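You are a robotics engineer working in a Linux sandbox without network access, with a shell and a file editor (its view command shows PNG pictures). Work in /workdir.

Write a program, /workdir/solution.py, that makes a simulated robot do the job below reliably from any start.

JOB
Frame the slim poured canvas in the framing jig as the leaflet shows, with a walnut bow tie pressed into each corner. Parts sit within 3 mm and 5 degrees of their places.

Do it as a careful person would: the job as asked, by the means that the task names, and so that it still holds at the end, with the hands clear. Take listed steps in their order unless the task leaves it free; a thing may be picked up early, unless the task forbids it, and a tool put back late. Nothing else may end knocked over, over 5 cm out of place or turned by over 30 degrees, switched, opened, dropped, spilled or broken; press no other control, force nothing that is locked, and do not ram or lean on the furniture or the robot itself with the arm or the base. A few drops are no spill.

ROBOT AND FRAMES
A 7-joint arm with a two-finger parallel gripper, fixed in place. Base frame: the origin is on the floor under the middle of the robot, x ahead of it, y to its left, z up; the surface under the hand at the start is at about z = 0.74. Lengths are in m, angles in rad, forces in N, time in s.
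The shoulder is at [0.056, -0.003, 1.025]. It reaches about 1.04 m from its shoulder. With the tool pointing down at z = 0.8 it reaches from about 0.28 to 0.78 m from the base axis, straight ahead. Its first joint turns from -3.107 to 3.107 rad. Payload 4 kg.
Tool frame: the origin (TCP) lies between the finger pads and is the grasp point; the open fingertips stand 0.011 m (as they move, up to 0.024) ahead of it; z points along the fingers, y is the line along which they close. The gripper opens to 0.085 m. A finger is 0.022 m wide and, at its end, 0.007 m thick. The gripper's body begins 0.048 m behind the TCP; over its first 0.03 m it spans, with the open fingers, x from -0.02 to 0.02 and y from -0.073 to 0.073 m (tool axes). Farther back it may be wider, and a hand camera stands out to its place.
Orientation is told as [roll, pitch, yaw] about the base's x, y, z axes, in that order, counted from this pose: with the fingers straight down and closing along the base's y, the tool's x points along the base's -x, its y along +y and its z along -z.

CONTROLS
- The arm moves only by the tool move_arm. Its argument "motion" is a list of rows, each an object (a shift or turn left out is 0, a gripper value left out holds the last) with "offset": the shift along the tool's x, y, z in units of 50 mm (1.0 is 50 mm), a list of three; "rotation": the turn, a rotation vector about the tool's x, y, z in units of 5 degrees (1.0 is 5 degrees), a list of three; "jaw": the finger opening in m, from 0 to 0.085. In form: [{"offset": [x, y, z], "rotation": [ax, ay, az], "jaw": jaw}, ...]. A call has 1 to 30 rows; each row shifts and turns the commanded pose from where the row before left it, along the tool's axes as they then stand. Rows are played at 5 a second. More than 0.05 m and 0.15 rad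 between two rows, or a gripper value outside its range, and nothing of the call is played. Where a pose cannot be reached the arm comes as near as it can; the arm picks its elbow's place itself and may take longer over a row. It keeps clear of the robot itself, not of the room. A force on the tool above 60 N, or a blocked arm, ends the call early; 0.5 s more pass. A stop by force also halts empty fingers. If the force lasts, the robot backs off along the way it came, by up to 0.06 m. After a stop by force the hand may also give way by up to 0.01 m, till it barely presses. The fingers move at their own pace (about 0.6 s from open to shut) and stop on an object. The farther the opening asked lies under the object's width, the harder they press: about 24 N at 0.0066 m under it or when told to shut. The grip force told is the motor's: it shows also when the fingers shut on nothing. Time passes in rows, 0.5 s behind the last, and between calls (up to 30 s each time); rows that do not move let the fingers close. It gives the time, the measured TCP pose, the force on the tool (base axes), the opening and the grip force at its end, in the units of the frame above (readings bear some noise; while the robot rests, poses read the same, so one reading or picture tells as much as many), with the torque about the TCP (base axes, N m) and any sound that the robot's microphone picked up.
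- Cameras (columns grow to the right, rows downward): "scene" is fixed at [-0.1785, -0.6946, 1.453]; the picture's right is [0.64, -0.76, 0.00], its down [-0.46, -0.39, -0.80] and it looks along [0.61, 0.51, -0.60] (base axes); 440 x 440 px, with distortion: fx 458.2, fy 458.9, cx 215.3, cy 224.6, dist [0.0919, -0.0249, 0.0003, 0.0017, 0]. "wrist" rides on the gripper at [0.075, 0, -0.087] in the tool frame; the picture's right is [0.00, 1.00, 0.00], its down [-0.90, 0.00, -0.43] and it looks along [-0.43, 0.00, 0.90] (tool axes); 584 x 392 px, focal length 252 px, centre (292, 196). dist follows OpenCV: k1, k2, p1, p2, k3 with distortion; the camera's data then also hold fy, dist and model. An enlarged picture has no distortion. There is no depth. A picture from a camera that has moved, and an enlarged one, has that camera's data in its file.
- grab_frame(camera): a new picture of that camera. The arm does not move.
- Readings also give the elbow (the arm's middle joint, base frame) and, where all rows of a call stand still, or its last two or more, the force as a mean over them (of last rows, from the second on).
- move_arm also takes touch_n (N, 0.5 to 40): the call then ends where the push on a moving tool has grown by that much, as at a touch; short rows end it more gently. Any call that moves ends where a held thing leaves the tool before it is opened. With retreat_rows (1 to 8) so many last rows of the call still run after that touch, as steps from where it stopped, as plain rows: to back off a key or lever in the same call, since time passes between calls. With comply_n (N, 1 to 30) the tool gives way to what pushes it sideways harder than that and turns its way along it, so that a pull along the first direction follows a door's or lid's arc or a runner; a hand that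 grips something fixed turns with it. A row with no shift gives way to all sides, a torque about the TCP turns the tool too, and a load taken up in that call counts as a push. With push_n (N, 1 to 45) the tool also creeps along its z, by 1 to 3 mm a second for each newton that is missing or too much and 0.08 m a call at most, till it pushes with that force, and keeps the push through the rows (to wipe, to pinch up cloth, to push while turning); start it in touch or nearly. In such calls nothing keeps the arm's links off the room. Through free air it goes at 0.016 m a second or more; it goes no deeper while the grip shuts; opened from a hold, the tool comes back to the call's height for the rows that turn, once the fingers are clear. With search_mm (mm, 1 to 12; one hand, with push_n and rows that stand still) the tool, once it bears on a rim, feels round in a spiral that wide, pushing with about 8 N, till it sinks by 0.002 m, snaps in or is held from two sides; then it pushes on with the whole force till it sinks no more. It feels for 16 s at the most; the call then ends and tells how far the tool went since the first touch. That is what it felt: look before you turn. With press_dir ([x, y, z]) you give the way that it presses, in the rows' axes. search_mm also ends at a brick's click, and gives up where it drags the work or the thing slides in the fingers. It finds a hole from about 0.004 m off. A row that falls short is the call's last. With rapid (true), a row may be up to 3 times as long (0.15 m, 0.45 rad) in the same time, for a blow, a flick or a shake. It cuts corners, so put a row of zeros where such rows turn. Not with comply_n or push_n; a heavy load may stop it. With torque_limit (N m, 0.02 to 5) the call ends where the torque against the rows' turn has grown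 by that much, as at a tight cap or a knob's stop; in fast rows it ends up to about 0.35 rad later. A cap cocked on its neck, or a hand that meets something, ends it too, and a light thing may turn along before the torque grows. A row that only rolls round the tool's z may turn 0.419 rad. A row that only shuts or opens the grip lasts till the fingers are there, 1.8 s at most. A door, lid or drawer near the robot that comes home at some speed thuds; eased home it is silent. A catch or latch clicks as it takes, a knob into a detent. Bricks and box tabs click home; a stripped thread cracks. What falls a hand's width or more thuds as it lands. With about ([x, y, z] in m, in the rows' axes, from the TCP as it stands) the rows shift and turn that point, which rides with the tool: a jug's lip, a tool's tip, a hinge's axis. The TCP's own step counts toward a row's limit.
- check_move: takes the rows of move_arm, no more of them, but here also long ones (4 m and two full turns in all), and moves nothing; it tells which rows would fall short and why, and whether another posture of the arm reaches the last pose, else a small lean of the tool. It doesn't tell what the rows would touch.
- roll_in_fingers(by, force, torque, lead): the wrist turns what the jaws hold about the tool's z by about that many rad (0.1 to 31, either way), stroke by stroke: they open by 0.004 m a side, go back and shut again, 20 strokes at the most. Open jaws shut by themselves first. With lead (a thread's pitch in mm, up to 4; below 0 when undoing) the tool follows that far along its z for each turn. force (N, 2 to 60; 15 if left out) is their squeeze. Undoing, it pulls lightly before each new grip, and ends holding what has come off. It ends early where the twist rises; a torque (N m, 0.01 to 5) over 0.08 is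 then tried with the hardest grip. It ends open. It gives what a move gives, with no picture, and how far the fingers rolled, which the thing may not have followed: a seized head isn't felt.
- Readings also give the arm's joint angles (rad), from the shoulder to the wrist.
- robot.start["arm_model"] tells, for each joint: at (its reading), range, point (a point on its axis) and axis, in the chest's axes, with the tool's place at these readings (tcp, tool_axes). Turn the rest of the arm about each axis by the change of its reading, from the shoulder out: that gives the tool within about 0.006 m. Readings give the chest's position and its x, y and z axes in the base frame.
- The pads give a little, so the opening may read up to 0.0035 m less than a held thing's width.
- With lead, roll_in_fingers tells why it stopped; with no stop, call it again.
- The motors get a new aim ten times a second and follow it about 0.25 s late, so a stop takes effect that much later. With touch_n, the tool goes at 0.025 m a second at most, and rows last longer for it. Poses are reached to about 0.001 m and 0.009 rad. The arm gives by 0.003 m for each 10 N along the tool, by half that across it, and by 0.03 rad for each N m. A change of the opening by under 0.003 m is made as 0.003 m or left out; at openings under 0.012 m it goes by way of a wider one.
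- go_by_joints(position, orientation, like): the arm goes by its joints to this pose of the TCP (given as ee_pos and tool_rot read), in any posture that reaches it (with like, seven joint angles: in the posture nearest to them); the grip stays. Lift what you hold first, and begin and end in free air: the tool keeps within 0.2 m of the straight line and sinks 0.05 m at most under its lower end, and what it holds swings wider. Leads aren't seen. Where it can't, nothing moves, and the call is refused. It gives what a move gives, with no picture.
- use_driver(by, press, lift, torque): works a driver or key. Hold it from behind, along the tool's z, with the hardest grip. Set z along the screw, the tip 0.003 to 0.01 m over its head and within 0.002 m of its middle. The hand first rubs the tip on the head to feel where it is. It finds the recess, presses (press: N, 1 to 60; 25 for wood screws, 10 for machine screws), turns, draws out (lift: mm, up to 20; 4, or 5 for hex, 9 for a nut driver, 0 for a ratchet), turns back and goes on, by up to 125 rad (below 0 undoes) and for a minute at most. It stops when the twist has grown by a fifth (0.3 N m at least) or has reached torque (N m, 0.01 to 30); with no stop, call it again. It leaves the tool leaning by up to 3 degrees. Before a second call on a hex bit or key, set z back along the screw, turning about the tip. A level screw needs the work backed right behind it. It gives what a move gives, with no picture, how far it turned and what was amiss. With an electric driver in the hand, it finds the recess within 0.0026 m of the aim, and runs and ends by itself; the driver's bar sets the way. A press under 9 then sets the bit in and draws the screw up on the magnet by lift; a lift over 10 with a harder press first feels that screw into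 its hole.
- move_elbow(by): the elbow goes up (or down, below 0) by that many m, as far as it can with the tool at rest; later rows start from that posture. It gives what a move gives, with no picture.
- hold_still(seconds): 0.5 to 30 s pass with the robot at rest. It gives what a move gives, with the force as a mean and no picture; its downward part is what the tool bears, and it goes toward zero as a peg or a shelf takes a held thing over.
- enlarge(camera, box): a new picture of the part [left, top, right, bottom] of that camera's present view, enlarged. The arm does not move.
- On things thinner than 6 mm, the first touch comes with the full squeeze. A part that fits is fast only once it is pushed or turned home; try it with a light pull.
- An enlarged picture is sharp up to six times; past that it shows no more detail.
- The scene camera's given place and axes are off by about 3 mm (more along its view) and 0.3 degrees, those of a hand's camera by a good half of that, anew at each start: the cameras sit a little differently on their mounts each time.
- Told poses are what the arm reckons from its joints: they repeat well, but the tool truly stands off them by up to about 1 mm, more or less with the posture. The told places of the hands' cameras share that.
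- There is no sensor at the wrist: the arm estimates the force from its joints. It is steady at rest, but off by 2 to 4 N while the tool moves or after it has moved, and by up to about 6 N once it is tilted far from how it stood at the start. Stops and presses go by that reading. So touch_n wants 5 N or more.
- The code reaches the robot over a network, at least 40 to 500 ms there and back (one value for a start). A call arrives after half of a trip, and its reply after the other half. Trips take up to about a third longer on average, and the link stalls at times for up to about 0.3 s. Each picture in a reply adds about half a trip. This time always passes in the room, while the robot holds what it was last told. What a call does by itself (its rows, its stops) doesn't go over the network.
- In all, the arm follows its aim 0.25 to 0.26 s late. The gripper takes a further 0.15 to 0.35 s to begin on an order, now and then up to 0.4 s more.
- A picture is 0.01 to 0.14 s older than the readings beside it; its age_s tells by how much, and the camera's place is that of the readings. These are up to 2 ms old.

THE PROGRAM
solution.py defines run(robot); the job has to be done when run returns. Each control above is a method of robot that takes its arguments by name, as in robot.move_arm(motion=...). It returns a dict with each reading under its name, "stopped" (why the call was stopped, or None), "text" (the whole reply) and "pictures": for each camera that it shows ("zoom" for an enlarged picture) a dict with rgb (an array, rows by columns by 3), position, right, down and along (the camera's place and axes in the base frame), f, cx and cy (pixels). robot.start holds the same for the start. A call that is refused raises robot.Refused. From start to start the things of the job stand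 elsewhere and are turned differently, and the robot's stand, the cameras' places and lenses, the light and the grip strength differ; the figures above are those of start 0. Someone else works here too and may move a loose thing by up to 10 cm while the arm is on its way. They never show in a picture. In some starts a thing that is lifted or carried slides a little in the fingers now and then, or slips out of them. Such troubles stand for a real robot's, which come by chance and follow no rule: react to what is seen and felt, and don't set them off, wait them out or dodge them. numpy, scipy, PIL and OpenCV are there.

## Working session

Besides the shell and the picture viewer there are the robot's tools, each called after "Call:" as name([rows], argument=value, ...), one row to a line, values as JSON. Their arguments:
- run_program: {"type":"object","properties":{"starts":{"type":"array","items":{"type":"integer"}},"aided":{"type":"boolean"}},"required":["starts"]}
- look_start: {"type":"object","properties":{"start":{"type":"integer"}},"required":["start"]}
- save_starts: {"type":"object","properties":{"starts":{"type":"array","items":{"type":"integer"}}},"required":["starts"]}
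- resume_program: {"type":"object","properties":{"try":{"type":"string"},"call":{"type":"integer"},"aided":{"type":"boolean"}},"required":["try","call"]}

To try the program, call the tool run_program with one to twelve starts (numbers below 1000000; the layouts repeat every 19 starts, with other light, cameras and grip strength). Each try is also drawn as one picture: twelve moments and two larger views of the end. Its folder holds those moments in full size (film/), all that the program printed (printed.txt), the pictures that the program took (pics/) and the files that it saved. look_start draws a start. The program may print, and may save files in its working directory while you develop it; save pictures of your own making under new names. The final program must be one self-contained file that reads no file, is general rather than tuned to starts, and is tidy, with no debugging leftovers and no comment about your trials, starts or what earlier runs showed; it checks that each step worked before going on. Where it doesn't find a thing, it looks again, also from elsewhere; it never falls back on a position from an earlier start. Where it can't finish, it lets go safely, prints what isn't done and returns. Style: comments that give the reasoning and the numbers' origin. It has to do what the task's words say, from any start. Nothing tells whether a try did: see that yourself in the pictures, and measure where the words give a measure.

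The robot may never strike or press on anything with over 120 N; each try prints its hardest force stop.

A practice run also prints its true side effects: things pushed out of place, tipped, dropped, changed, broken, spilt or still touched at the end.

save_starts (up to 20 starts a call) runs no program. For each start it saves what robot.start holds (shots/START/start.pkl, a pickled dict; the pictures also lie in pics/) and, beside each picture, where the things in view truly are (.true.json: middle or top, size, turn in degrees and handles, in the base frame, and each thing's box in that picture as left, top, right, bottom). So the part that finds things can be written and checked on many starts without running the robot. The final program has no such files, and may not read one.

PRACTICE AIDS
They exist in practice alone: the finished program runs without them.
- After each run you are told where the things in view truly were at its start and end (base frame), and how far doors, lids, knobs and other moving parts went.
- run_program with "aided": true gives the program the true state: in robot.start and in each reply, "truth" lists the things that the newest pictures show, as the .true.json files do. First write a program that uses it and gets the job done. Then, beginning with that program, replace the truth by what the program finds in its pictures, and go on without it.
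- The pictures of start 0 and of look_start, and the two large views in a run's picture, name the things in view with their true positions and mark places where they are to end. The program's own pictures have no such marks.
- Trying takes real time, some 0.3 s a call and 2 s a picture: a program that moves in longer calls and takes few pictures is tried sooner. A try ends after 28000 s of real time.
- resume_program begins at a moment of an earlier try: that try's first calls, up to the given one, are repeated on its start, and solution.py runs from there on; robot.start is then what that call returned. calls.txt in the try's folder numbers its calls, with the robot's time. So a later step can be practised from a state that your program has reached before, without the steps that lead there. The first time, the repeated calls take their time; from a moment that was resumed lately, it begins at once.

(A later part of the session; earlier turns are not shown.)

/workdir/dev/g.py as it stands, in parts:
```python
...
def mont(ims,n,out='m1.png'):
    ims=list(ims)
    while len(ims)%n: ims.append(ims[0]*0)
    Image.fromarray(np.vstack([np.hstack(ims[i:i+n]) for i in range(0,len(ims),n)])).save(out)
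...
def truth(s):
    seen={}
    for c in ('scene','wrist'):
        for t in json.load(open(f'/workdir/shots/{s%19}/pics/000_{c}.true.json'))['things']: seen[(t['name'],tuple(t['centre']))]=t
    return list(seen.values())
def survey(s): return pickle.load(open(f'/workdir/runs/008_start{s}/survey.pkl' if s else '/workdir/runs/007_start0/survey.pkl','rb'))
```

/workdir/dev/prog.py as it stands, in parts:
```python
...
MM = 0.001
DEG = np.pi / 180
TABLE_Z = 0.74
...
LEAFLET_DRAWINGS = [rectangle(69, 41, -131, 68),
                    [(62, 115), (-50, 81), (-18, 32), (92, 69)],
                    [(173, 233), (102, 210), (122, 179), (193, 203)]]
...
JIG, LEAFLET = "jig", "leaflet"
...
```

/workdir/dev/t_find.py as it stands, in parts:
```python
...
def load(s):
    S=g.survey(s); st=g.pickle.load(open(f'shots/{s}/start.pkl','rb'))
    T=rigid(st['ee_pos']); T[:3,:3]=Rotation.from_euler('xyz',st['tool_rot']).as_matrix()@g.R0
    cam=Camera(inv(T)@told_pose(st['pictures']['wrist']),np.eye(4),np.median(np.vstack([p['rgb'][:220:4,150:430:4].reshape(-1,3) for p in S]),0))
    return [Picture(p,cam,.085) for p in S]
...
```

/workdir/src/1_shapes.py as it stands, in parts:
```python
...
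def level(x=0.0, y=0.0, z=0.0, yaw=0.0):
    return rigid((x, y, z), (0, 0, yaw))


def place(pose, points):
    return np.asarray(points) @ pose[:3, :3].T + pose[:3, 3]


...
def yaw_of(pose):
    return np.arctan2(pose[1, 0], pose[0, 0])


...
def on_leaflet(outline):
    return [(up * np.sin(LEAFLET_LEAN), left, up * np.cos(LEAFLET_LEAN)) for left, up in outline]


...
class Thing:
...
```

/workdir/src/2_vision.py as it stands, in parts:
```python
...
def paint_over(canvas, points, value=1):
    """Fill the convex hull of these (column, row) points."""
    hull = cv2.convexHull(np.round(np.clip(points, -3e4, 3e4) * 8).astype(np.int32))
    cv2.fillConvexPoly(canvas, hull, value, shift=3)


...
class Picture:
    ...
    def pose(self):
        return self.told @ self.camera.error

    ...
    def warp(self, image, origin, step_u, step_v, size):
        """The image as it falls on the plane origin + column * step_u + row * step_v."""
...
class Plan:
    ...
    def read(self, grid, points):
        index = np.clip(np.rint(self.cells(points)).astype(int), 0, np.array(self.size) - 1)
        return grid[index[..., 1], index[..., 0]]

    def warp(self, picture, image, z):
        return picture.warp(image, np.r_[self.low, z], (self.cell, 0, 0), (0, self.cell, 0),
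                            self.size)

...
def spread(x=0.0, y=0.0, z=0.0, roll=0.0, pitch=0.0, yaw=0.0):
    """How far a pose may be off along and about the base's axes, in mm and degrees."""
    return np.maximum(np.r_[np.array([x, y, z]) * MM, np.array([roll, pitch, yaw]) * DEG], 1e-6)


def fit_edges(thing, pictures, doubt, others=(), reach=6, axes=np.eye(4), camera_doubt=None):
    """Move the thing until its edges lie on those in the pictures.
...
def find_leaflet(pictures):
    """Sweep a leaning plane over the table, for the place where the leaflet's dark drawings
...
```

```bash
cd /workdir && cat src/2_vision.py
```

```text
# ---------------------------------------------------------------------------------------
# Pictures
# ---------------------------------------------------------------------------------------

def paint_over(canvas, points, value=1):
    """Fill the convex hull of these (column, row) points."""
    hull = cv2.convexHull(np.round(np.clip(points, -3e4, 3e4) * 8).astype(np.int32))
    cv2.fillConvexPoly(canvas, hull, value, shift=3)


def grown(mask, cells):
    size = 2 * int(round(cells)) + 1
    return cv2.dilate(mask, cv2.getStructuringElement(cv2.MORPH_ELLIPSE, (size, size)))


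def told_pose(shot):
    pose = rigid(shot["position"])
    axes = np.column_stack([shot["right"], shot["down"], shot["along"]])
    pose[:3, :3] = Rotation.from_matrix(axes).as_matrix()
    return pose


@dataclass
class Camera:
    mount: np.ndarray   # its told pose in the tool frame
    error: np.ndarray   # its true pose in its told frame
    grey: np.ndarray    # the bare table's colour, which stands for light and colour cast


class Picture:
    def __init__(self, shot, camera, opening):
        self.rgb = shot["rgb"].astype(np.float32)
        self.size = np.array(self.rgb.shape[1::-1])
        self.focal = shot["f"]
        self.centre = np.array([shot["cx"], shot["cy"]]) - 0.5
        self.told, self.camera = told_pose(shot), camera
        self.tool = self.told @ inv(camera.mount)
        hand = np.zeros(self.rgb.shape[:2], np.uint8)
        for lump in finger_lumps(opening) + [PALM]:
            paint_over(hand, self.pixels(place(self.tool, lump)))
        # The links are drawn roughly: keep 0.012 rad (1.5 mm at the fingers) away from them.
        self.clear = 1 - grown(hand, 0.012 * self.focal)
        self.known_colours = None

    @property
    def pose(self):
        return self.told @ self.camera.error

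    def project(self, seen):
        """Pixels of points in the camera's frame."""
        return self.centre + self.focal * seen[..., :2] / np.maximum(seen[..., 2:], 1e-4)

    def pixels(self, points):
        return self.project(place(inv(self.pose), points))

    def shows(self, pixels, border=0):
        inside = ((pixels >= border) & (pixels <= self.size - 1 - border)).all(-1)
        column, row = np.clip(pixels, 0, self.size - 1).astype(int).T
        return inside & (self.clear[row, column] > 0)

    def colour(self, name):
        """Where the picture has this material. The limits are on log ratios against the
        table: pine reads red 0.2 and yellow 0.35, walnut 0.28 and 0.17 and is dark."""
        if self.known_colours is None:
            logs = np.log((cv2.GaussianBlur(self.rgb, (0, 0), 0.7) + 4) / (self.camera.grey + 4))
            red, yellow = logs[..., 0] - logs[..., 1], logs[..., 1] - logs[..., 2]
            light = logs.mean(2)
            self.known_colours = {
                "pine": (red > 0.09) & (red < 0.45) & (yellow > 0.18) & (yellow > red),
                "walnut": ((red > 0.11) & (red < 0.55) & (yellow > -0.03) & (yellow < red)
                           & (light < -0.2)),
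                "paint": ((red > 0.4) | ((yellow < -0.1) & (red > 0))
                          | ((light > 0.25) & (red > 0.03) & (yellow < 0.2))),
                "red": (red > 0.6) & (yellow > -0.2) & (light > -0.4),
                "blue": (red < -0.2) & (yellow < -0.15),
                "dark": light < -0.45,
                "table": (abs(red) < 0.09) & (abs(yellow) < 0.12) & (abs(light + 0.1) < 0.45)}
        return self.known_colours[name]

    def warp(self, image, origin, step_u, step_v, size):
        """The image as it falls on the plane origin + column * step_u + row * step_v."""
        to_camera = inv(self.pose)
        plane = np.column_stack([to_camera[:3, :3] @ step_u, to_camera[:3, :3] @ step_v,
                                 place(to_camera, origin)])
        lens = np.array([[self.focal, 0, self.centre[0]], [0, self.focal, self.centre[1]],
                         [0, 0, 1]])
        out = cv2.warpPerspective(image.astype(np.float32), lens @ plane, size,
                                  flags=cv2.INTER_LINEAR | cv2.WARP_INVERSE_MAP)
        depth = (plane[2, 0] * np.arange(size[0]) + plane[2, 2]
                 + plane[2, 1] * np.arange(size[1])[:, None])
        return out * (depth > 0)

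    def outline(self, things):
        mask = np.zeros_like(self.clear)
        for thing in things:
            for lump in thing.lumps():
                seen = place(inv(self.pose), lump)
                if seen[:, 2].max() > 0.02:
                    seen[:, 2] = np.maximum(seen[:, 2], 0.02)
                    paint_over(mask, self.project(seen))
        return mask


class Plan:
    """A grid over the table: columns along x, rows along y."""

    def __init__(self, low, high, cell):
        self.low, self.cell = np.array(low, float), cell
        self.size = tuple(int(n) for n in np.ceil((np.array(high) - low) / cell))

    def empty(self, dtype=np.float32):
        return np.zeros(self.size[::-1], dtype)

    def cells(self, points):
        return (np.asarray(points)[..., :2] - self.low) / self.cell

    def point(self, column, row):
        return self.low + self.cell * np.array([column, row])

    def read(self, grid, points):
        index = np.clip(np.rint(self.cells(points)).astype(int), 0, np.array(self.size) - 1)
        return grid[index[..., 1], index[..., 0]]

    def warp(self, picture, image, z):
        return picture.warp(image, np.r_[self.low, z], (self.cell, 0, 0), (0, self.cell, 0),
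                            self.size)

    def mosaic(self, pictures, colour, z, known=()):
        """The share of the pictures that show this colour at height z, known things aside."""
        votes, voters = self.empty(), self.empty()
        for picture in pictures:
            votes += self.warp(picture, picture.colour(colour) * picture.clear
                               * (1 - picture.outline(known)), z)
            voters += self.warp(picture, picture.clear, z)
        return votes / np.maximum(voters, 1)


# ---------------------------------------------------------------------------------------
# Fitting a shape's edges to pictures
# ---------------------------------------------------------------------------------------

def hidden(points, eye, things):
    """Which points have one of the things between them and the eye."""
    covered = np.zeros(len(points), bool)
    for thing in things:
        start = place(inv(thing.pose), points)
        ray = place(inv(thing.pose), eye) - start
        for faces in thing.shape.faces:
            # A skin of 0.05 mm keeps a lump from hiding its own edges.
            outside, rate = start @ faces[:, :3].T + faces[:, 3] + 0.05 * MM, ray @ faces[:, :3].T
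            crossing = -outside / np.where(rate == 0, 1e-12, rate)
            enter = np.where(rate < 0, crossing, 0).max(1)
            covered |= np.maximum(enter, 0) < np.where(rate >= 0, crossing, 1).min(1)
    return covered


def edge_samples(picture, thing, others):
    """Points along the visible edges: in the thing's frame, as pixels, the direction of
    their edge in the picture, and whether no other edge runs within 3 pixels."""
    edges = thing.shape.edges
    ends = picture.pixels(place(thing.pose, edges))
    lengths = norm(ends[:, 1] - ends[:, 0], axis=1)
    counts = np.minimum(lengths / 4, 150).astype(int)
    edge = np.repeat(np.arange(len(edges)), counts)
    share = np.concatenate([np.arange(1, n + 1) / (n + 1) for n in counts])
    points = edges[edge, 0] + share[:, None] * (edges[edge, 1] - edges[edge, 0])
    world = place(thing.pose, points)
    pixels = picture.pixels(world)
    keep = picture.shows(pixels, border=5)
    keep[keep] = ~hidden(world[keep], picture.pose[:3, 3], [thing, *others])
    edge, points, pixels = edge[keep], points[keep], pixels[keep]
    along = (ends[edge, 1] - ends[edge, 0]) / lengths[edge, None]
    i, j = cKDTree(pixels).query_pairs(4.5, output_type="ndarray").T
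    gap = pixels[i] - pixels[j]
    gap = abs(gap[:, 0] * along[i, 1] - gap[:, 1] * along[i, 0])
    crowded = (edge[i] != edge[j]) & (gap > 0.6) & (gap < 3)
    alone = np.ones(len(points), bool)
    alone[i[crowded]] = alone[j[crowded]] = False
    return points, pixels, along, alone


def edge_offsets(picture, pixels, along, reach):
    """How far the likeliest edge within reach lies across each sample (NaN: there is none)."""
    across = along[:, ::-1] * (1, -1)
    steps = np.arange(-reach - 4, reach + 4.1, 0.5)
    grid = (pixels[:, None, None] + steps[:, None, None] * across[:, None, None]
            + np.arange(-3, 4)[:, None] * along[:, None, None]).astype(np.float32)
    grid = grid.reshape(len(pixels), -1, 2)
    strips = cv2.remap(picture.rgb, grid, None, cv2.INTER_LINEAR, borderMode=cv2.BORDER_REPLICATE)
    profiles = strips.reshape(len(pixels), len(steps), -1, 3).mean(2)
    slope = 2 * norm(ndimage.gaussian_filter1d(profiles, 1.5, axis=1, order=1), axis=2)
    # The flat parts of the profiles tell how steep the grain alone is.
    least = max(2.0, 3 * np.percentile(slope, 25))
    before, here, after = slope[:, :-2], slope[:, 1:-1], slope[:, 2:]
    steps = steps[1:-1]
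    peak = (here > before) & (here >= after) & (here > least) & (abs(steps) <= reach)
    merit = peak * np.minimum(here, 6 * least) * np.exp(-(steps / reach) ** 2)
    best = np.arange(len(pixels)), merit.argmax(1)
    bend = np.minimum(before[best] - 2 * here[best] + after[best], -1e-6)
    offsets = steps[best[1]] + 0.25 * (before[best] - after[best]) / bend
    return np.where(peak[best], offsets, np.nan), across


def edge_equations(picture, thing, others, reach):
    """Offsets (pixels), their weights, and how they change with a small shift and turn of the
    thing (in its own axes) and of the camera."""
    points, pixels, along, alone = edge_samples(picture, thing, others)
    if len(points) == 0:
        return np.zeros(0), np.zeros(0), np.zeros((0, 12))
    offsets, across = edge_offsets(picture, pixels, along, reach)
    to_camera = inv(picture.pose) @ thing.pose
    seen = place(to_camera, points)
    pull = np.c_[across, -(across * seen[:, :2]).sum(1) / seen[:, 2]] * picture.focal / seen[:, 2:]
    own = pull @ to_camera[:3, :3]
    change = np.c_[own, np.cross(points, own), -pull, -np.cross(seen, pull)]
    return offsets, np.where(alone, 1.0, 0.1), change


@dataclass
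class Fit:
    pose: np.ndarray
    support: float   # the share of the visible edges that the pictures bear out
    seen: int        # the number of samples on visible edges


def spread(x=0.0, y=0.0, z=0.0, roll=0.0, pitch=0.0, yaw=0.0):
    """How far a pose may be off along and about the base's axes, in mm and degrees."""
    return np.maximum(np.r_[np.array([x, y, z]) * MM, np.array([roll, pitch, yaw]) * DEG], 1e-6)


def fit_edges(thing, pictures, doubt, others=(), reach=6, axes=np.eye(4), camera_doubt=None):
    """Move the thing until its edges lie on those in the pictures.

    doubt is the spread of its pose along and about these axes; reach is how many pixels
    its edges may be off. With camera_doubt the camera's mounting error is fitted too.
    """
    camera = pictures[0].camera
    thing = Thing(thing.kind, thing.pose.copy())
    first, first_error = thing.pose.copy(), camera.error.copy()
    turn = np.kron(np.eye(2), axes[:3, :3].T @ first[:3, :3])
    prior = np.zeros((12, 12))
    prior[:6, :6] = turn.T @ np.diag(doubt ** -2.0) @ turn
    prior[6:, 6:] = np.diag((spread() if camera_doubt is None else camera_doubt) ** -2.0)
    for within in [r for r in (24, 16, 11, 8, 6, 4, 3) if r <= reach] + [3, 2, 2]:
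        offsets, weights, change = (np.concatenate(part) for part in zip(
            *(edge_equations(picture, thing, others, within) for picture in pictures)))
        found = ~np.isnan(offsets)
        if found.sum() < 12:
            return Fit(first, 0.0, len(offsets))
        gone = np.r_[difference(first, thing.pose), difference(first_error, camera.error)]
        step = np.zeros(12)
        for _ in range(6):
            left = offsets[found] - change[found] @ step
            weighted = change[found].T * weights[found] / (1 + (4 * left / within) ** 2)
            step = np.linalg.solve(weighted @ change[found] + prior,
                                   weighted @ offsets[found] - prior @ gone)
        thing.pose = thing.pose @ rigid(step[:3], step[3:6])
        if camera_doubt is not None:
            camera.error = camera.error @ rigid(step[6:9], step[9:])
    borne_out = abs(offsets[found] - change[found] @ step) < 1.2
    return Fit(thing.pose, weights[found][borne_out].sum() / weights.sum(), len(offsets))


# ---------------------------------------------------------------------------------------
# Finding things
# ---------------------------------------------------------------------------------------

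COLOUR = {LONG: "pine", SHORT: "pine", TIE: "walnut", CANVAS: "paint", JIG: "blue"}
WORKSPACE = (0.1, -0.9), (1.05, 0.8)


def match_outline(plan, belief, z, thing, yaws, eye=None, count=1):
    """The best places for the thing's outline in a map of its colour at height z, as
    (score, pose). The thing stands at the origin and is tried at each yaw; with an eye, it
    casts its outline as seen from there. Full inside and empty around scores 1."""
    radius = norm(thing.shape.corners, axis=1).max()
    border = max(2.5 * MM, 0.05 * radius)
    half = int((1.15 * radius + border + (0 if eye is None else 12 * MM)) / plan.cell) + 2
    best, best_yaw = plan.empty() - 1, plan.empty()
    for yaw in yaws:
        stencil = np.zeros((2 * half + 1,) * 2, np.uint8)
        # Of the jig only the plate and the stops are blue.
        for lump in Thing(thing.kind, level(yaw=yaw) @ thing.pose).lumps()[thing.kind == JIG:]:
            if eye is not None:
                lump = eye + (lump - eye) * (z - eye[2]) / (lump[:, 2:] - eye[2])
            paint_over(stencil, lump[:, :2] / plan.cell + half)
        rim = grown(stencil, border / plan.cell) - stencil
        score = cv2.filter2D(belief, -1, stencil / stencil.sum() - 0.7 * rim / rim.sum(),
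                             borderType=cv2.BORDER_CONSTANT)
        best_yaw[score > best] = yaw
        best = np.maximum(best, score)
    found = []
    for _ in range(count):
        row, column = np.unravel_index(best.argmax(), best.shape)
        pose = level(*plan.point(column, row), 0, best_yaw[row, column]) @ thing.pose
        found.append((float(best[row, column]), pose))
        cv2.circle(best, (int(column), int(row)), int(max(0.012, 0.3 * radius) / plan.cell), -1, -1)
    return found


def find_jig(pictures):
    plan, z = Plan(*WORKSPACE, 2 * MM), TABLE_Z + BOARD_HEIGHT * MM
    belief = plan.mosaic(pictures, COLOUR[JIG], z + 4 * MM)
    # Its x is taken toward the robot's left, which is the left in the leaflet's drawings.
    (score, pose), = match_outline(plan, belief, z, Thing(JIG, level(z=z)),
                                   np.arange(0, 180, 2) * DEG)
    fit = fit_edges(Thing(JIG, pose), pictures, spread(9, 9, yaw=5), reach=4)
    return Thing(JIG, fit.pose) if score > 0.4 and fit.support > 0.4 else None


def find_leaflet(pictures):
    """Sweep a leaning plane over the table, for the place where the leaflet's dark drawings
    fall on it alike in all pictures."""
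    cell, span, rows = 5 * MM, 0.9, 52
    stencil = np.zeros((rows, 86), np.uint8)
    for drawing in LEAFLET_DRAWINGS:
        paint_over(stencil, np.array(drawing) * MM / cell + (43, 0))
    stencil = stencil - stencil.mean()
    inks = [cv2.GaussianBlur(picture.clear * np.where(picture.colour("table"), -0.3, 1.0),
                             (0, 0), 1.5) for picture in pictures]
    best = (0, None)
    for yaw, x in itertools.product(np.arange(-32, 33, 4) * DEG, np.arange(0.5, 1.0, 0.008)):
        foot = level(x, 0, TABLE_Z, yaw)
        left, up = np.array(on_leaflet([(cell, 0), (0, cell)])) @ foot[:3, :3].T
        ink = sum(picture.warp(image, place(foot, (0, -span, 0)), left, up,
                               (int(2 * span / cell), rows))
                  for picture, image in zip(pictures, inks))
        scores = cv2.matchTemplate(ink.astype(np.float32), stencil.astype(np.float32),
                                   cv2.TM_CCORR)[0]
        if scores.max() > best[0]:
            best = scores.max(), foot @ level(y=(scores.argmax() + 43) * cell - span)
    if best[1] is None:
        return None
    fit = fit_edges(Thing(LEAFLET, best[1]), pictures, spread(10, 10, yaw=4), reach=8)
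    return Thing(LEAFLET, fit.pose) if fit.support > 0.3 else None


def red_end_first(canvas, pictures):
    """The canvas's pose, turned about if need be so that its x points to the red end."""
    patch = np.mgrid[45:76:3, -20:21:4, CANVAS_HEIGHT:CANVAS_HEIGHT + 1].reshape(3, -1).T * MM
    poses, votes = [canvas.pose, canvas.pose @ level(yaw=np.pi)], [0, 0]
    for picture, i in itertools.product(pictures, (0, 1)):
        pixels = picture.pixels(place(poses[i], patch))
        column, row = pixels[picture.shows(pixels)].astype(int).T
        votes[i] += picture.colour("red")[row, column].sum()
    return poses[int(np.argmax(votes))]


def find_parts(pictures, wanted, known):
    """Loose parts in pictures from high up; wanted tells how many of each kind."""
    parts = []
    for kind in (CANVAS, LONG, SHORT, TIE):
        if not wanted[kind]:
            continue
        plan = Plan(*WORKSPACE, (1 if kind == TIE else 2) * MM)
        z = TABLE_Z + SHAPES[kind].corners[:, 2].max() * 0.6
        belief = plan.mosaic(pictures, COLOUR[kind], z, known + parts)
        yaws = np.arange(0, 180, 15) if kind == TIE else np.arange(0, 360, 4)
        rated = []
        for score, pose in match_outline(plan, belief, z, Thing(kind, level(z=TABLE_Z)),
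                                         yaws * DEG, count=wanted[kind] + 4):
            fit = fit_edges(Thing(kind, pose), pictures, spread(5, 5, yaw=10), known + parts,
                            reach=3 if kind == TIE else 4)
            print("   ", kind, round(score, 2), round(fit.support, 2), fit.seen, fit.pose[:2, 3].round(3)) if DEBUG else 0
            if score > 0.25 and fit.support > 0.5:
                rated.append((score + fit.support, Thing(kind, fit.pose)))
        parts += [thing for _, thing in sorted(rated, key=lambda r: -r[0])[:wanted[kind]]]
    for part in parts:
        if part.kind == CANVAS:
            part.pose = red_end_first(part, pictures)
    return parts


DEBUG = False
```

```bash
cd /workdir && cat dev/g.py dev/build.py dev/t_find.py solution.py; ls runs dev
```

```text
import numpy as np, cv2, pickle
from scipy.spatial.transform import Rotation as Rot
from scipy.spatial import ConvexHull
from scipy import ndimage as ndi
from PIL import Image
np.set_printoptions(suppress=True,linewidth=200)
R0=np.diag([-1.,1,-1])
def cam(p):
    R=np.array([p['right'],p['down'],p['along']]).T
    U,_,V=np.linalg.svd(R); return U@V,np.array(p['position'],float)
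def rect(p,z,x0,x1,y0,y1,res):
    R,t=cam(p)
    xs=np.arange(x1,x0,-res); ys=np.arange(y1,y0,-res)
    X=np.stack(np.broadcast_arrays(xs[:,None],ys[None,:],z),-1)
    c=(X-t)@R
    u=p['cx']+p['f']*c[...,0]/c[...,2]-.5; v=p['cy']+p['f']*c[...,1]/c[...,2]-.5
    return cv2.remap(p['rgb'],u.astype('f4'),v.astype('f4'),cv2.INTER_CUBIC)

def planes(V):
    eq=ConvexHull(V).equations
    return np.unique(np.round(eq,7),axis=0)
def hidden(P,eye,solids,eps=5e-5):
    out=np.zeros(len(P),bool); D=eye-P
    for eq in solids:
        a=P@eq[:,:3].T+eq[:,3]+eps; b=D@eq[:,:3].T
        with np.errstate(divide='ignore',invalid='ignore'): t=-a/b
        lo=np.where(b<0,t,0).max(1); hi=np.where(b>0,t,1).min(1)
        out|=np.maximum(lo,0)<np.minimum(hi,1)
    return out
def px(p,C): return np.stack([p['cx']-.5+p['f']*C[...,0]/C[...,2],p['cy']-.5+p['f']*C[...,1]/C[...,2]],-1)
def ring(V): return [(V[i],V[(i+1)%len(V)]) for i in range(len(V))]
def devfit(model,camof,x0,views,sig,reaches=(8,5,3,2,1.5,1.5),step=6,draw=None):
    x=np.array(x0,float); sig=np.array(sig,float)
    ims=[p['rgb'].astype('f4') for p in views]
    for reach in reaches:
        E,S=model(x); obs=[]
        for k,p in enumerate(views):
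            R,t=camof(x,k); U=px(p,(E-t)@R); L=np.linalg.norm(U[:,1]-U[:,0],axis=1)
            n=np.clip((L/step).astype(int),0,300); i=np.repeat(np.arange(len(E)),n); s=np.concatenate([(np.arange(m)+1)/(m+1) for m in n])
            P=E[i,0]+s[:,None]*(E[i,1]-E[i,0]); u=px(p,(P-t)@R); T=((U[:,1]-U[:,0])/L[:,None])[i]; N=T[:,::-1]*[1,-1]
            h,w=ims[k].shape[:2]
            ok=~hidden(P,t,S)&(u[:,0]>8)&(u[:,0]<w-9)&(u[:,1]>8)&(u[:,1]<h-9)
            i,s,u,T,N=i[ok],s[ok],u[ok],T[ok],N[ok]
            d=np.arange(-reach-4,reach+4.01,.5)
            G=u[:,None,None]+d[None,:,None,None]*N[:,None,None]+np.arange(-3,4)[None,None,:,None]*T[:,None,None]
            prof=cv2.remap(ims[k],G[...,0].reshape(len(u),-1).astype('f4'),G[...,1].reshape(len(u),-1).astype('f4'),cv2.INTER_LINEAR).reshape(len(u),len(d),7,3).mean(2)
            g=np.linalg.norm(ndi.gaussian_filter1d(prof,1.4,axis=1,order=1),axis=2)*2
            pk=(g[:,1:-1]>g[:,:-2])&(g[:,1:-1]>=g[:,2:])&(abs(d[1:-1])<=reach)&(g[:,1:-1]>3)
            sc=np.where(pk,np.minimum(g[:,1:-1],15)*np.exp(-.5*(d[1:-1]/reach*1.5)**2),0); j=sc.argmax(1)+1; ok=sc.max(1)>0
            r=np.arange(len(u)); a,b,c=g[r,j-1],g[r,j],g[r,j+1]
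            off=d[j]+.25*(a-c)/np.minimum(a-2*b+c,-1e-6)
            obs.append((i[ok],s[ok],(u+off[:,None]*N)[ok],N[ok],u[~ok]))
        def res(x):
            E,_=model(x,False); o=[]
            for k,(i,s,q,N,_) in enumerate(obs):
                R,t=camof(x,k); o.append(((px(views[k],(E[i,0]+s[:,None]*(E[i,1]-E[i,0])-t)@R)-q)*N).sum(1))
            return np.concatenate(o)
        r0=res(x); J=np.stack([(res(x+np.eye(len(x))[a]*1e-6)-r0)/1e-6 for a in range(len(x))],1)
        dx=np.zeros(len(x))
        for it in range(10):
            r=r0+J@dx; w=1/(1+(r/(.25*reach))**2)
            dx=-np.linalg.solve((J.T*w)@J+np.diag(1/sig**2),(J.T*w)@r0+(x-x0)/sig**2)
        x+=dx
    r=res(x); print('n',len(r),'rms',r.std(),'med',np.median(abs(r)))
    if draw:
        E,S=model(x); out=[]
        for k,(i,s,q,N,miss) in enumerate(obs):
            im=cv2.resize(views[k]['rgb'],None,fx=1.5,fy=1.5,interpolation=cv2.INTER_CUBIC); R,t=camof(x,k)
            for a in px(views[k],(E[i,0]+s[:,None]*(E[i,1]-E[i,0])-t)@R): cv2.circle(im,tuple(np.round(a*1.5+.25).astype(int)),1,(0,255,0),-1)
            for a in miss: cv2.circle(im,tuple(np.round(a*1.5+.25).astype(int)),1,(255,0,0),-1)
            out.append(im)
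        draw.extend(out)
    return x
def mont(ims,n,out='m1.png'):
    ims=list(ims)
    while len(ims)%n: ims.append(ims[0]*0)
    Image.fromarray(np.vstack([np.hstack(ims[i:i+n]) for i in range(0,len(ims),n)])).save(out)
def rz(a): return Rot.from_rotvec([0,0,a]).as_matrix()
def rv(v): return Rot.from_rotvec(v).as_matrix()
import json,glob
def truth(s):
    seen={}
    for c in ('scene','wrist'):
        for t in json.load(open(f'/workdir/shots/{s%19}/pics/000_{c}.true.json'))['things']: seen[(t['name'],tuple(t['centre']))]=t
    return list(seen.values())
def survey(s): return pickle.load(open(f'/workdir/runs/008_start{s}/survey.pkl' if s else '/workdir/runs/007_start0/survey.pkl','rb'))
import glob,sys
s=''.join(open(f).read() for f in sorted(glob.glob('/workdir/src/[0-9]_*.py')))
open('/workdir/dev/prog.py','w').write(s)
if 'final' in sys.argv: open('/workdir/solution.py','w').write(s)
elif 'dev' in sys.argv: open('/workdir/solution.py','w').write(s+'\n\n'+open('/workdir/dev/tail.py').read().replace('#ARGS','ARGS=%r'%sys.argv[2:]))
import sys,time; sys.path.insert(0,'dev')
import g, prog
from prog import *
def load(s):
    S=g.survey(s); st=g.pickle.load(open(f'shots/{s}/start.pkl','rb'))
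    T=rigid(st['ee_pos']); T[:3,:3]=Rotation.from_euler('xyz',st['tool_rot']).as_matrix()@g.R0
    cam=Camera(inv(T)@told_pose(st['pictures']['wrist']),np.eye(4),np.median(np.vstack([p['rgb'][:220:4,150:430:4].reshape(-1,3) for p in S]),0))
    return [Picture(p,cam,.085) for p in S]
if __name__=='__main__':
  prog.DEBUG='-v' in sys.argv
  for s in [int(a) for a in sys.argv[1:] if a!='-v']:
    P=load(s); t0=time.time(); jig=find_jig(P); t1=time.time(); lf=find_leaflet(P); t2=time.time()
    parts=find_parts(P,KIT,[t for t in (jig,lf) if t]); t3=time.time()
    o=[]
    for p in parts:
        T=[t for t in g.truth(s) if p.kind.split()[0] in t['name']]; t=min(T,key=lambda t:norm(p.middle[:2]-t['centre'][:2]))
        o.append(f"{p.kind[0]}{norm(p.middle[:2]-t['centre'][:2])*1e3:.0f}/{wrap(yaw_of(p.pose)/DEG-t['yaw'],180 if p.kind==TIE else 360):.0f}")
    print(s,len(parts),jig.pose[:2,3].round(3),round(yaw_of(jig.pose)/DEG,1),lf and (place(lf.pose,(.096,0,0))[:2].round(3),round(yaw_of(lf.pose)/DEG)),*o,f'{t1-t0:.0f} {t2-t1:.0f} {t3-t2:.0f}s')
import numpy as np, pickle
from scipy.spatial.transform import Rotation as Rot
R0=np.diag([-1.,1,-1])
def mat(q):
    T=np.eye(4); T[:3,:3]=Rot.from_rotvec([q[4],q[5],0]).as_matrix()@Rot.from_rotvec([0,0,q[3]]).as_matrix()@R0; T[:3,3]=q[:3]; return T
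class Arm:
    def __init__(s,robot):
        s.r=robot; st=robot.start; p=np.array(st['ee_pos']); az=np.arctan2(p[1],p[0]-.06); y=st['tool_rot'][2]
        y+=2*np.pi*round((st['joint angles'][6]+az+np.pi-y)/(2*np.pi)); s.q=np.r_[p,y,0,0]
    def go(s,q,step=.04,jaw=None,**k):
        q=np.array(q,float); n=int(max(1,np.ceil(np.linalg.norm(q[:3]-s.q[:3])/step),np.ceil(np.linalg.norm(q[3:]-s.q[3:])/.14)))
        Ts=[mat(s.q+(q-s.q)*i/n) for i in range(n+1)]; rows=[]
        for a,b in zip(Ts,Ts[1:]):
            d=np.linalg.inv(a)@b; rows.append({'offset':list(d[:3,3]/.05),'rotation':list(Rot.from_matrix(d[:3,:3]).as_rotvec()/np.radians(5))})
            if jaw is not None: rows[-1]['jaw']=jaw
        for i in range(0,n,30): r=s.r.move_arm(motion=rows[i:i+30],**k)
        s.q=q
        if r['stopped']: s.q[:3]=r['ee_pos']
        if r['stopped']: print(r['stopped'])
        return r
def run(robot):
    a=Arm(robot); log=[]
    az0=np.arctan2(a.q[1],a.q[0]); rel=np.pi/2 if a.q[3]-az0<np.pi else 1.5*np.pi
    azs=np.radians(np.arange(-60,61,15))
    if az0>0: azs=azs[::-1]
    a.go(np.r_[a.q[:2],1.08,a.q[3:]])
    for az in azs:
        a.go([.56*np.cos(az),.56*np.sin(az),1.08,az+rel,0,0]); log.append(robot.grab_frame(camera='wrist')['pictures']['wrist'])
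    pickle.dump(log,open('survey.pkl','wb'))
dev:
barfit.py
build.py
g.py
jig0.npy
jigfit.py
leaf.py
prog.py
t_find.py
tiefit.py

runs:
002_start1
003_start0
004_start0
005_start0
006_start0
007_start0
008_start1
008_start10
008_start11
008_start12
008_start2
008_start3
008_start4
008_start5
008_start6
008_start7
008_start8
008_start9
```

View /workdir/start0/pics/000_scene.png

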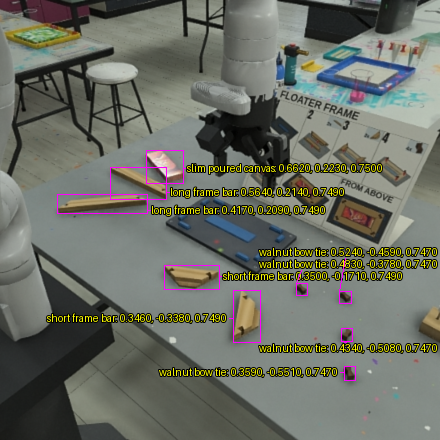

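```bash
cd /workdir && python -c "
import sys; sys.path.insert(0,'dev')
import g
S=g.survey(0)
g.mont([p['rgb'] for p in S],3,'m1.png')
for t in g.truth(0): print(t)
"; ls runs/008_start1; cat runs/008_start1/calls.txt | head -8; ls runs/008_start1/pics | head; cat runs/008_start1/pics/002*json
```

```text
{'name': 'long frame bar', 'centre': [0.417, 0.209, 0.749], 'size': [0.23, 0.044, 0.018], 'yaw': -39.0, 'tilt': 0, 'foot_top_z': [0.74, 0.758], 'box': [523, 170, 584, 219]}
{'name': 'short frame bar', 'centre': [0.346, -0.338, 0.749], 'size': [0.124, 0.044, 0.018], 'yaw': -150.0, 'tilt': 0, 'foot_top_z': [0.74, 0.758], 'box': [267, 98, 314, 166]}
{'name': 'long frame bar', 'centre': [0.564, 0.214, 0.749], 'size': [0.23, 0.044, 0.018], 'yaw': -89.0, 'tilt': 0, 'foot_top_z': [0.74, 0.758], 'box': [502, 235, 584, 255]}
{'name': 'short frame bar', 'centre': [0.35, -0.171, 0.749], 'size': [0.124, 0.044, 0.018], 'yaw': 121.0, 'tilt': 0, 'foot_top_z': [0.74, 0.758], 'box': [355, 123, 427, 173]}
{'name': 'walnut bow tie', 'centre': [0.359, -0.551, 0.747], 'size': [0.02, 0.012, 0.014], 'yaw': 46.0, 'tilt': 0, 'foot_top_z': [0.74, 0.754], 'box': [149, 139, 166, 154]}
{'name': 'walnut bow tie', 'centre': [0.483, -0.378, 0.747], 'size': [0.02, 0.012, 0.014], 'yaw': -106.0, 'tilt': 0, 'foot_top_z': [0.74, 0.754], 'box': [258, 206, 270, 217]}
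{'name': 'walnut bow tie', 'centre': [0.434, -0.508, 0.747], 'size': [0.02, 0.012, 0.014], 'yaw': 2.0, 'tilt': 0, 'foot_top_z': [0.74, 0.754], 'box': [185, 181, 196, 194]}
{'name': 'walnut bow tie', 'centre': [0.524, -0.459, 0.747], 'size': [0.02, 0.012, 0.014], 'yaw': 69.0, 'tilt': 0, 'foot_top_z': [0.74, 0.754], 'box': [217, 224, 230, 235]}
{'name': 'slim poured canvas', 'centre': [0.662, 0.223, 0.75], 'size': [0.16, 0.054, 0.02], 'yaw': -111.0, 'tilt': 0, 'foot_top_z': [0.74, 0.76], 'box': [502, 262, 584, 305]}
calls.txt
film
film.png
pics
printed.txt
solution.py
survey.pkl
1 1.3 s move_arm
2 4.7 s move_arm
3 4.8 s grab_frame
4 7.1 s move_arm
5 7.2 s grab_frame
6 8.7 s move_arm
7 8.8 s grab_frame
8 10.4 s move_arm
000_scene.json
000_scene.png
000_wrist.json
000_wrist.png
003_wrist.json
003_wrist.png
006_wrist.json
006_wrist.png
008_wrist.json
008_wrist.pngcat: 'runs/008_start1/pics/002*json': No such file or directory
```

View /workdir/m1.png

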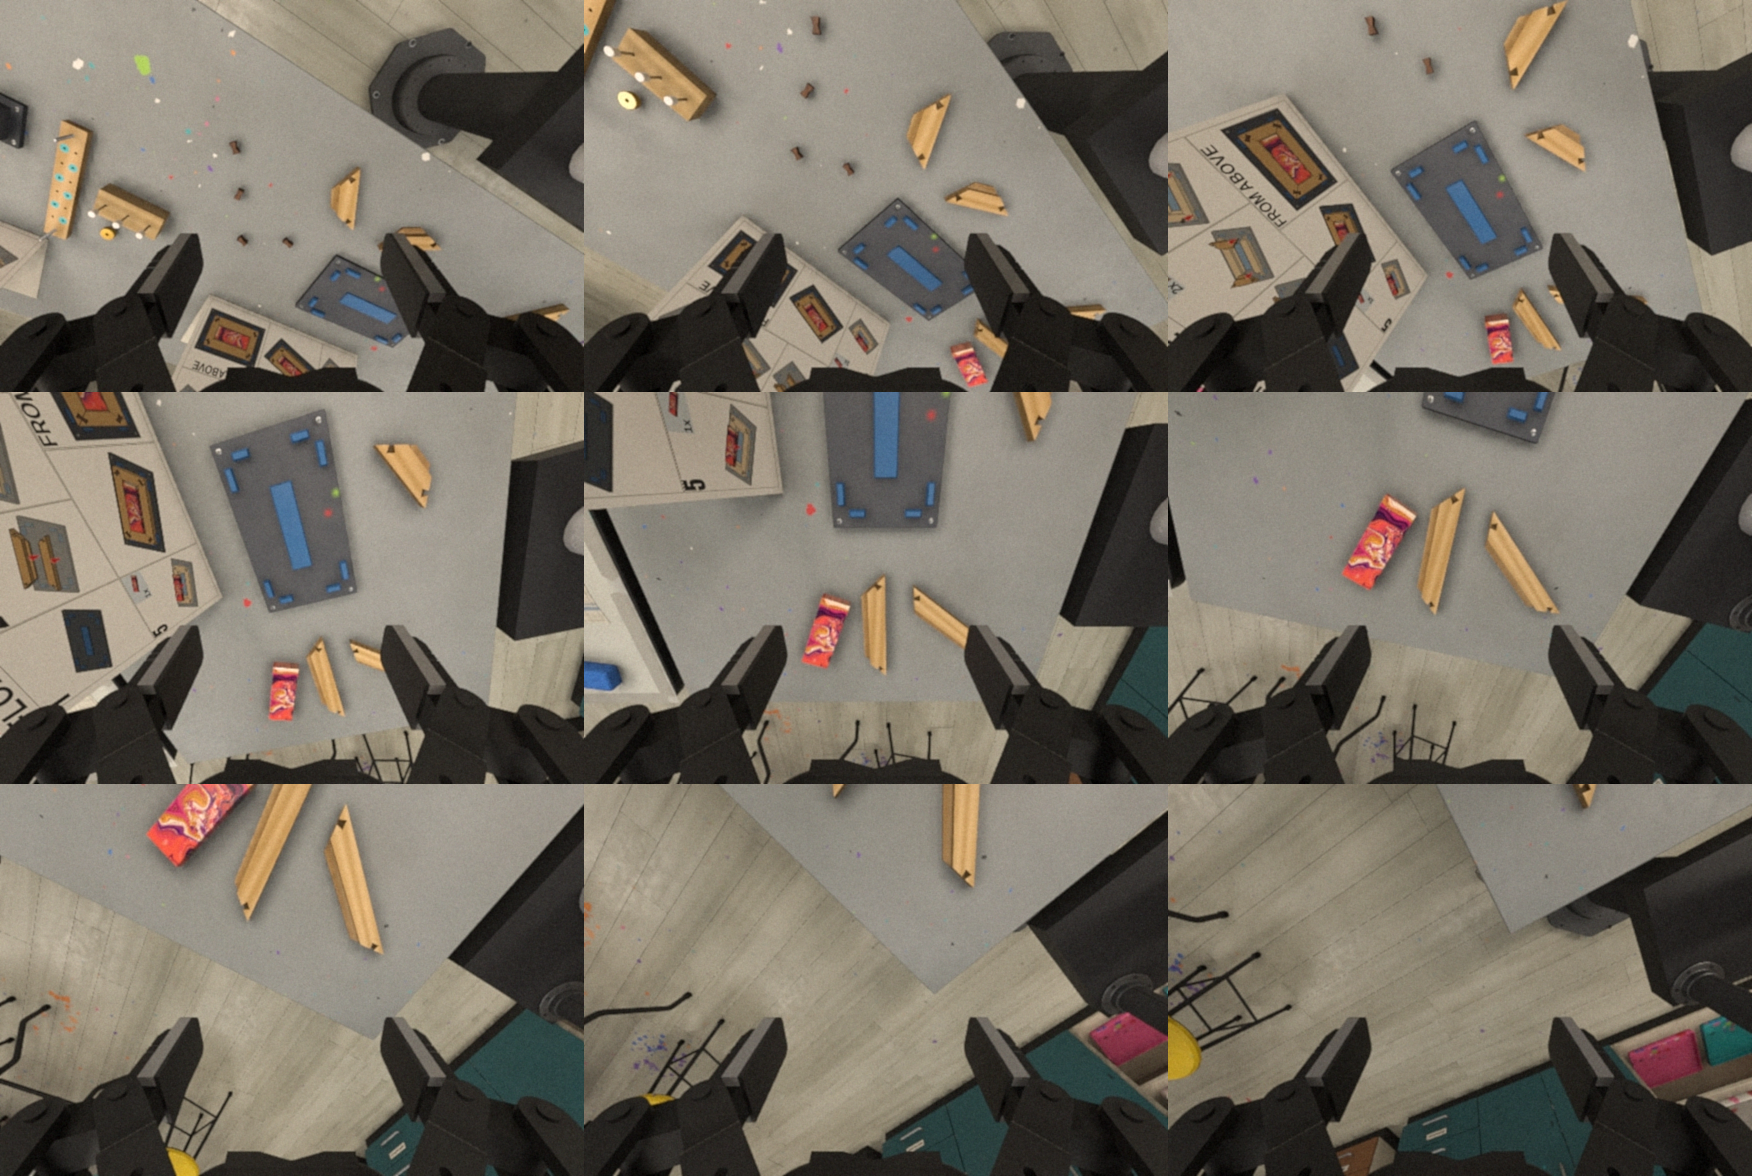

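```bash
cd /workdir && cat dev/leaf.py; python dev/build.py; cat > dev/t_leaf.py <<'E'
import sys,time; sys.path.insert(0,'dev')
from t_find import *
ims=[]
for s in (1,6,9):
    P=load(s); lf=find_leaflet(P); print(lf.pose[:2,3], yaw_of(lf.pose)/DEG)
    cell=.001
    left, up = np.array(on_leaflet([(-cell, 0), (0, -cell)])) @ lf.pose[:3, :3].T
    o=place(lf.pose,on_leaflet([(.25,.33)])[0])
    a=sum(p.warp(p.rgb[...,0]*p.clear,o,left,up,(500,360)) for p in P); 
    w=sum(p.warp(p.clear,o,left,up,(500,360)) for p in P)
    im=np.dstack([sum(p.warp(p.rgb[...,c]*p.clear,o,left,up,(500,360)) for p in P)/np.maximum(w,.5) for c in range(3)]).astype('u1')
    ims.append(im); print(P[0].camera.grey)
g.mont(ims,3)
E
python dev/t_leaf.py
```

```text
import sys; sys.path.insert(0,'dev')
from g import *
V=[]
for f in ('runs/004_start0/pics/002_wrist','runs/003_start0/pics/002_wrist'):
    p=json.load(open(f+'.json')); p['rgb']=np.array(Image.open(f+'.png').convert('RGB')); V.append(p)
V+=survey(0)[2:4]
c=np.load('dev/jig0.npy')[4:10].copy(); c[2]-=.002

lean=np.radians(28); J=rz(np.radians(-1)); o=np.array([.798-.133*np.tan(lean),-.251,.74])
def X(x,y): v=.33-y*.0007; u=.25-x*.0007; return J@np.array([v*np.sin(lean),u,v*np.cos(lean)])+o
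def tri(*pts):
    A=np.zeros((3,3));b=np.zeros(3)
    for k,p in enumerate(pts):
        if p is None: continue
        e=np.array(V[k]['position']); d=X(*p)-e; d/=np.linalg.norm(d); M=np.eye(3)-np.outer(d,d); A+=M; b+=M@e
    return np.linalg.solve(A,b)
for pts in [((444,342),(458,338),(437,345)),((652,464),(663,459),(643,467)),((35,500),(53,494),(28,502)),((672,502),(682,494),(665,505)),((202,288),(219,285),(195,290),(208,296)),((205,92),(217,92),None,(213,105))]: print(tri(*pts).round(4))
for lean_d in (28,):
  lean2=np.radians(lean_d); o2=np.array([.7015,-.249,.74]); e=np.array(V[0]['position']); n=J@np.array([np.cos(lean2),0,-np.sin(lean2)])
  def uv(x,y):
    d=X(x,y)-e; P=J.T@(e+d*((o2-e)@n)/(d@n)-o2); return P[1],np.hypot(P[0],P[2])*np.sign(P[2])
  P0=np.array([uv(*a) for a in [(35,500),(672,502),(665,44),(50,46), (444,342),(652,342),(652,464),(444,463), (258,328),(421,377),(378,456),(212,404), (90,152),(195,186),(166,233),(61,199)]])
  def model(x,sol=True):
    P=x[5:].reshape(-1,2); X=np.c_[P[:,1]*np.sin(x[4]),P[:,0],P[:,1]*np.cos(x[4])]
    return np.array(sum([ring(X[i:i+4]) for i in range(0,16,4)],[])),[]
  def camof(x,k):
    R,t=cam(V[k]); t=t+R@c[:3]; R=R@rv(c[3:]); J=rz(x[3]); return J.T@R,J.T@(t-x[:3])
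  x0=np.r_[o2,np.radians(-1),lean2,P0.ravel()]
  sig=np.r_[.01,.01,1e-6,.003,.03,[.0003]*32]
  x=devfit(model,camof,x0,V,sig,reaches=(4,4,3,2,2),step=3); sig[5:]=.003
  x=devfit(model,camof,x,V,sig,reaches=(3,2,2,1.5),step=3)
  print(x[:3],np.degrees(x[3:5])); print((x[5:].reshape(4,8)*1e3).round(0))
[0.75308252 0.08340525] -1.3381731114162405
[149. 141. 132.]
[ 0.7513005  -0.16508941] -4.419876319425079
[158. 165. 159.]
[ 0.79773502 -0.05839229] 4.167377631825566
[154. 155. 143.]
```

View /workdir/m1.png

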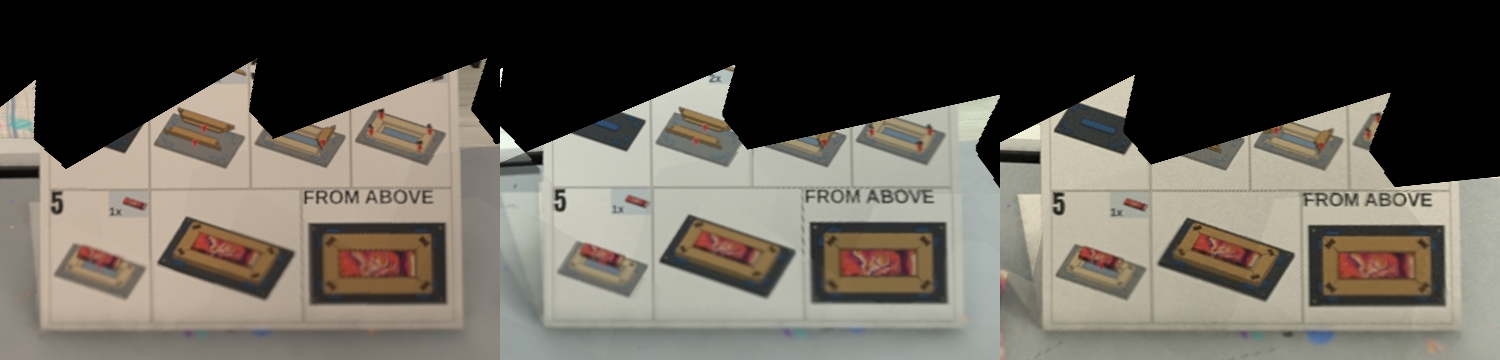

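```bash
cd /workdir && python - <<'E'
import re
s=open('src/2_vision.py').read()
a=s.index('def find_leaflet'); b=s.index('def red_end_first')
s=s[:a]+'''def find_leaflet(pictures):
    """Sweep a leaning plane over the table, for the place where the two large drawings in the
    leaflet's lower row fall on it alike in all pictures. In blue light they are dark all over."""
    cell, span, size = 5 * MM, 0.8, (320, 27)
    stencil = np.ones((size[1], 70), np.float32)
    for drawing in LEAFLET_DRAWINGS:
        paint_over(stencil, np.array(drawing) * MM / cell + (42, 0), 0)
    blues = [cv2.GaussianBlur(np.minimum(picture.rgb[..., 2] / picture.camera.grey[2], 0.9),
                              (0, 0), 1.5) * picture.clear for picture in pictures]
    best = (0.6, None)
    for yaw, x in itertools.product(np.arange(-32, 33, 4) * DEG, np.arange(0.5, 1.0, 0.008)):
        foot = level(x, 0, TABLE_Z, yaw)
        plane = (place(foot, (0, -span, 0)),
                 *(np.array(on_leaflet([(cell, 0), (0, cell)])) @ foot[:3, :3].T), size)
        blue = sum(picture.warp(image, *plane) for picture, image in zip(pictures, blues))
        views = sum(picture.warp(picture.clear, *plane) for picture in pictures)
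        mean = ((blue + 0.07) / (views + 0.1)).astype(np.float32)
        scores = cv2.matchTemplate(mean, stencil, cv2.TM_CCOEFF_NORMED)[0]
        if scores.max() > best[0]:
            best = scores.max(), foot @ level(y=(scores.argmax() + 42) * cell - span)
    if best[1] is None:
        return None
    fit = fit_edges(Thing(LEAFLET, best[1]), pictures, spread(10, 10, yaw=4), reach=8)
    print('leaf',round(best[0],2),round(fit.support,2))
    return Thing(LEAFLET, fit.pose) if fit.support > 0.3 else None


'''+s[b:]
open('src/2_vision.py','w').write(s)
E
python dev/build.py; python dev/t_find.py 0 1 2 3 4 5 6 7 8 9 10 11 12
```

```text
leaf 0.87 0.72
0 9 [ 0.545 -0.132] 90.0 (array([ 0.799, -0.248]), -2) c8/-180 l1/0 l1/-0 s2/-0 s1/0 b2/-0 b2/-2 b2/1 b2/-2 2 5 8s
leaf 0.88 0.73
1 9 [0.548 0.169] 89.9 (array([0.849, 0.081]), -1) c3/179 l3/0 l3/0 s4/-0 s4/-1 b4/-6 b4/0 b3/2 b4/2 2 4 8s
leaf 0.88 0.62
2 9 [0.547 0.173] 90.1 (array([0.855, 0.143]), 6) c8/180 l3/-0 l3/0 s3/-0 s4/-0 b4/-1 b3/-0 b4/-1 b3/3 2 4 9s
leaf 0.86 0.61
3 9 [ 0.545 -0.177] 89.9 (array([ 0.845, -0.241]), 9) c2/-179 l4/-0 l3/1 s4/1 s4/-0 b4/-1 b3/0 b2/-3 b3/3 2 6 10s
leaf 0.87 0.71
4 8 [ 0.594 -0.029] 90.1 (array([ 0.855, -0.107]), 6) l1/0 l1/0 s1/-0 s0/0 b2/-2 b0/2 b1/4 b3/1 2 4 8s
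leaf 0.87 0.7
5 9 [ 0.596 -0.13 ] 90.2 (array([ 0.885, -0.15 ]), -3) c2/-180 l1/-0 l1/0 s1/-0 s1/1 b1/-1 b1/-4 b3/-3 b2/-2 2 4 8s
leaf 0.88 0.49
6 9 [ 0.543 -0.179] 90.0 (array([ 0.847, -0.172]), -4) c3/-180 l2/1 l1/-0 s4/0 s1/0 b3/2 b3/2 b3/-3 b5/29 2 4 9s
leaf 0.89 0.62
7 9 [ 0.545 -0.08 ] 89.9 (array([ 0.82 , -0.145]), 0) c0/-180 l0/0 l1/-0 s0/0 s1/0 b0/-4 b1/-1 b1/1 b1/0 2 4 8s
leaf 0.87 0.72
8 9 [ 0.545 -0.077] 90.3 (array([ 0.821, -0.139]), 6) c11/-180 l4/0 l3/0 s3/0 s3/1 b3/0 b4/1 b3/-6 b4/-3 2 5 8s
leaf 0.86 0.53
9 9 [ 0.592 -0.029] 90.0 (array([ 0.892, -0.05 ]), 4) c5/-180 l2/-0 l1/-0 s3/0 s7/0 b1/1 b2/-1 b4/-9 b4/-2 2 4 9s
leaf 0.86 0.65
10 9 [ 0.598 -0.13 ] 89.9 (array([ 0.819, -0.078]), -2) c2/180 l3/-0 l4/0 s3/-1 s3/-0 b3/-1 b3/3 b3/-3 b4/-5 2 4 9s
leaf 0.88 0.57
11 9 [ 0.593 -0.08 ] 90.1 (array([ 0.884, -0.1  ]), 6) c1/-179 l2/-0 l1/-0 s0/1 s0/-1 b2/5 b1/-1 b2/-6 b1/-3 2 4 9s
leaf 0.87 0.73
12 9 [ 0.543 -0.082] 89.8 (array([ 0.828, -0.013]), 3) c3/180 l3/-0 l2/-0 s2/0 s1/-0 b3/0 b1/-0 b2/2 b2/2 2 4 9s
```

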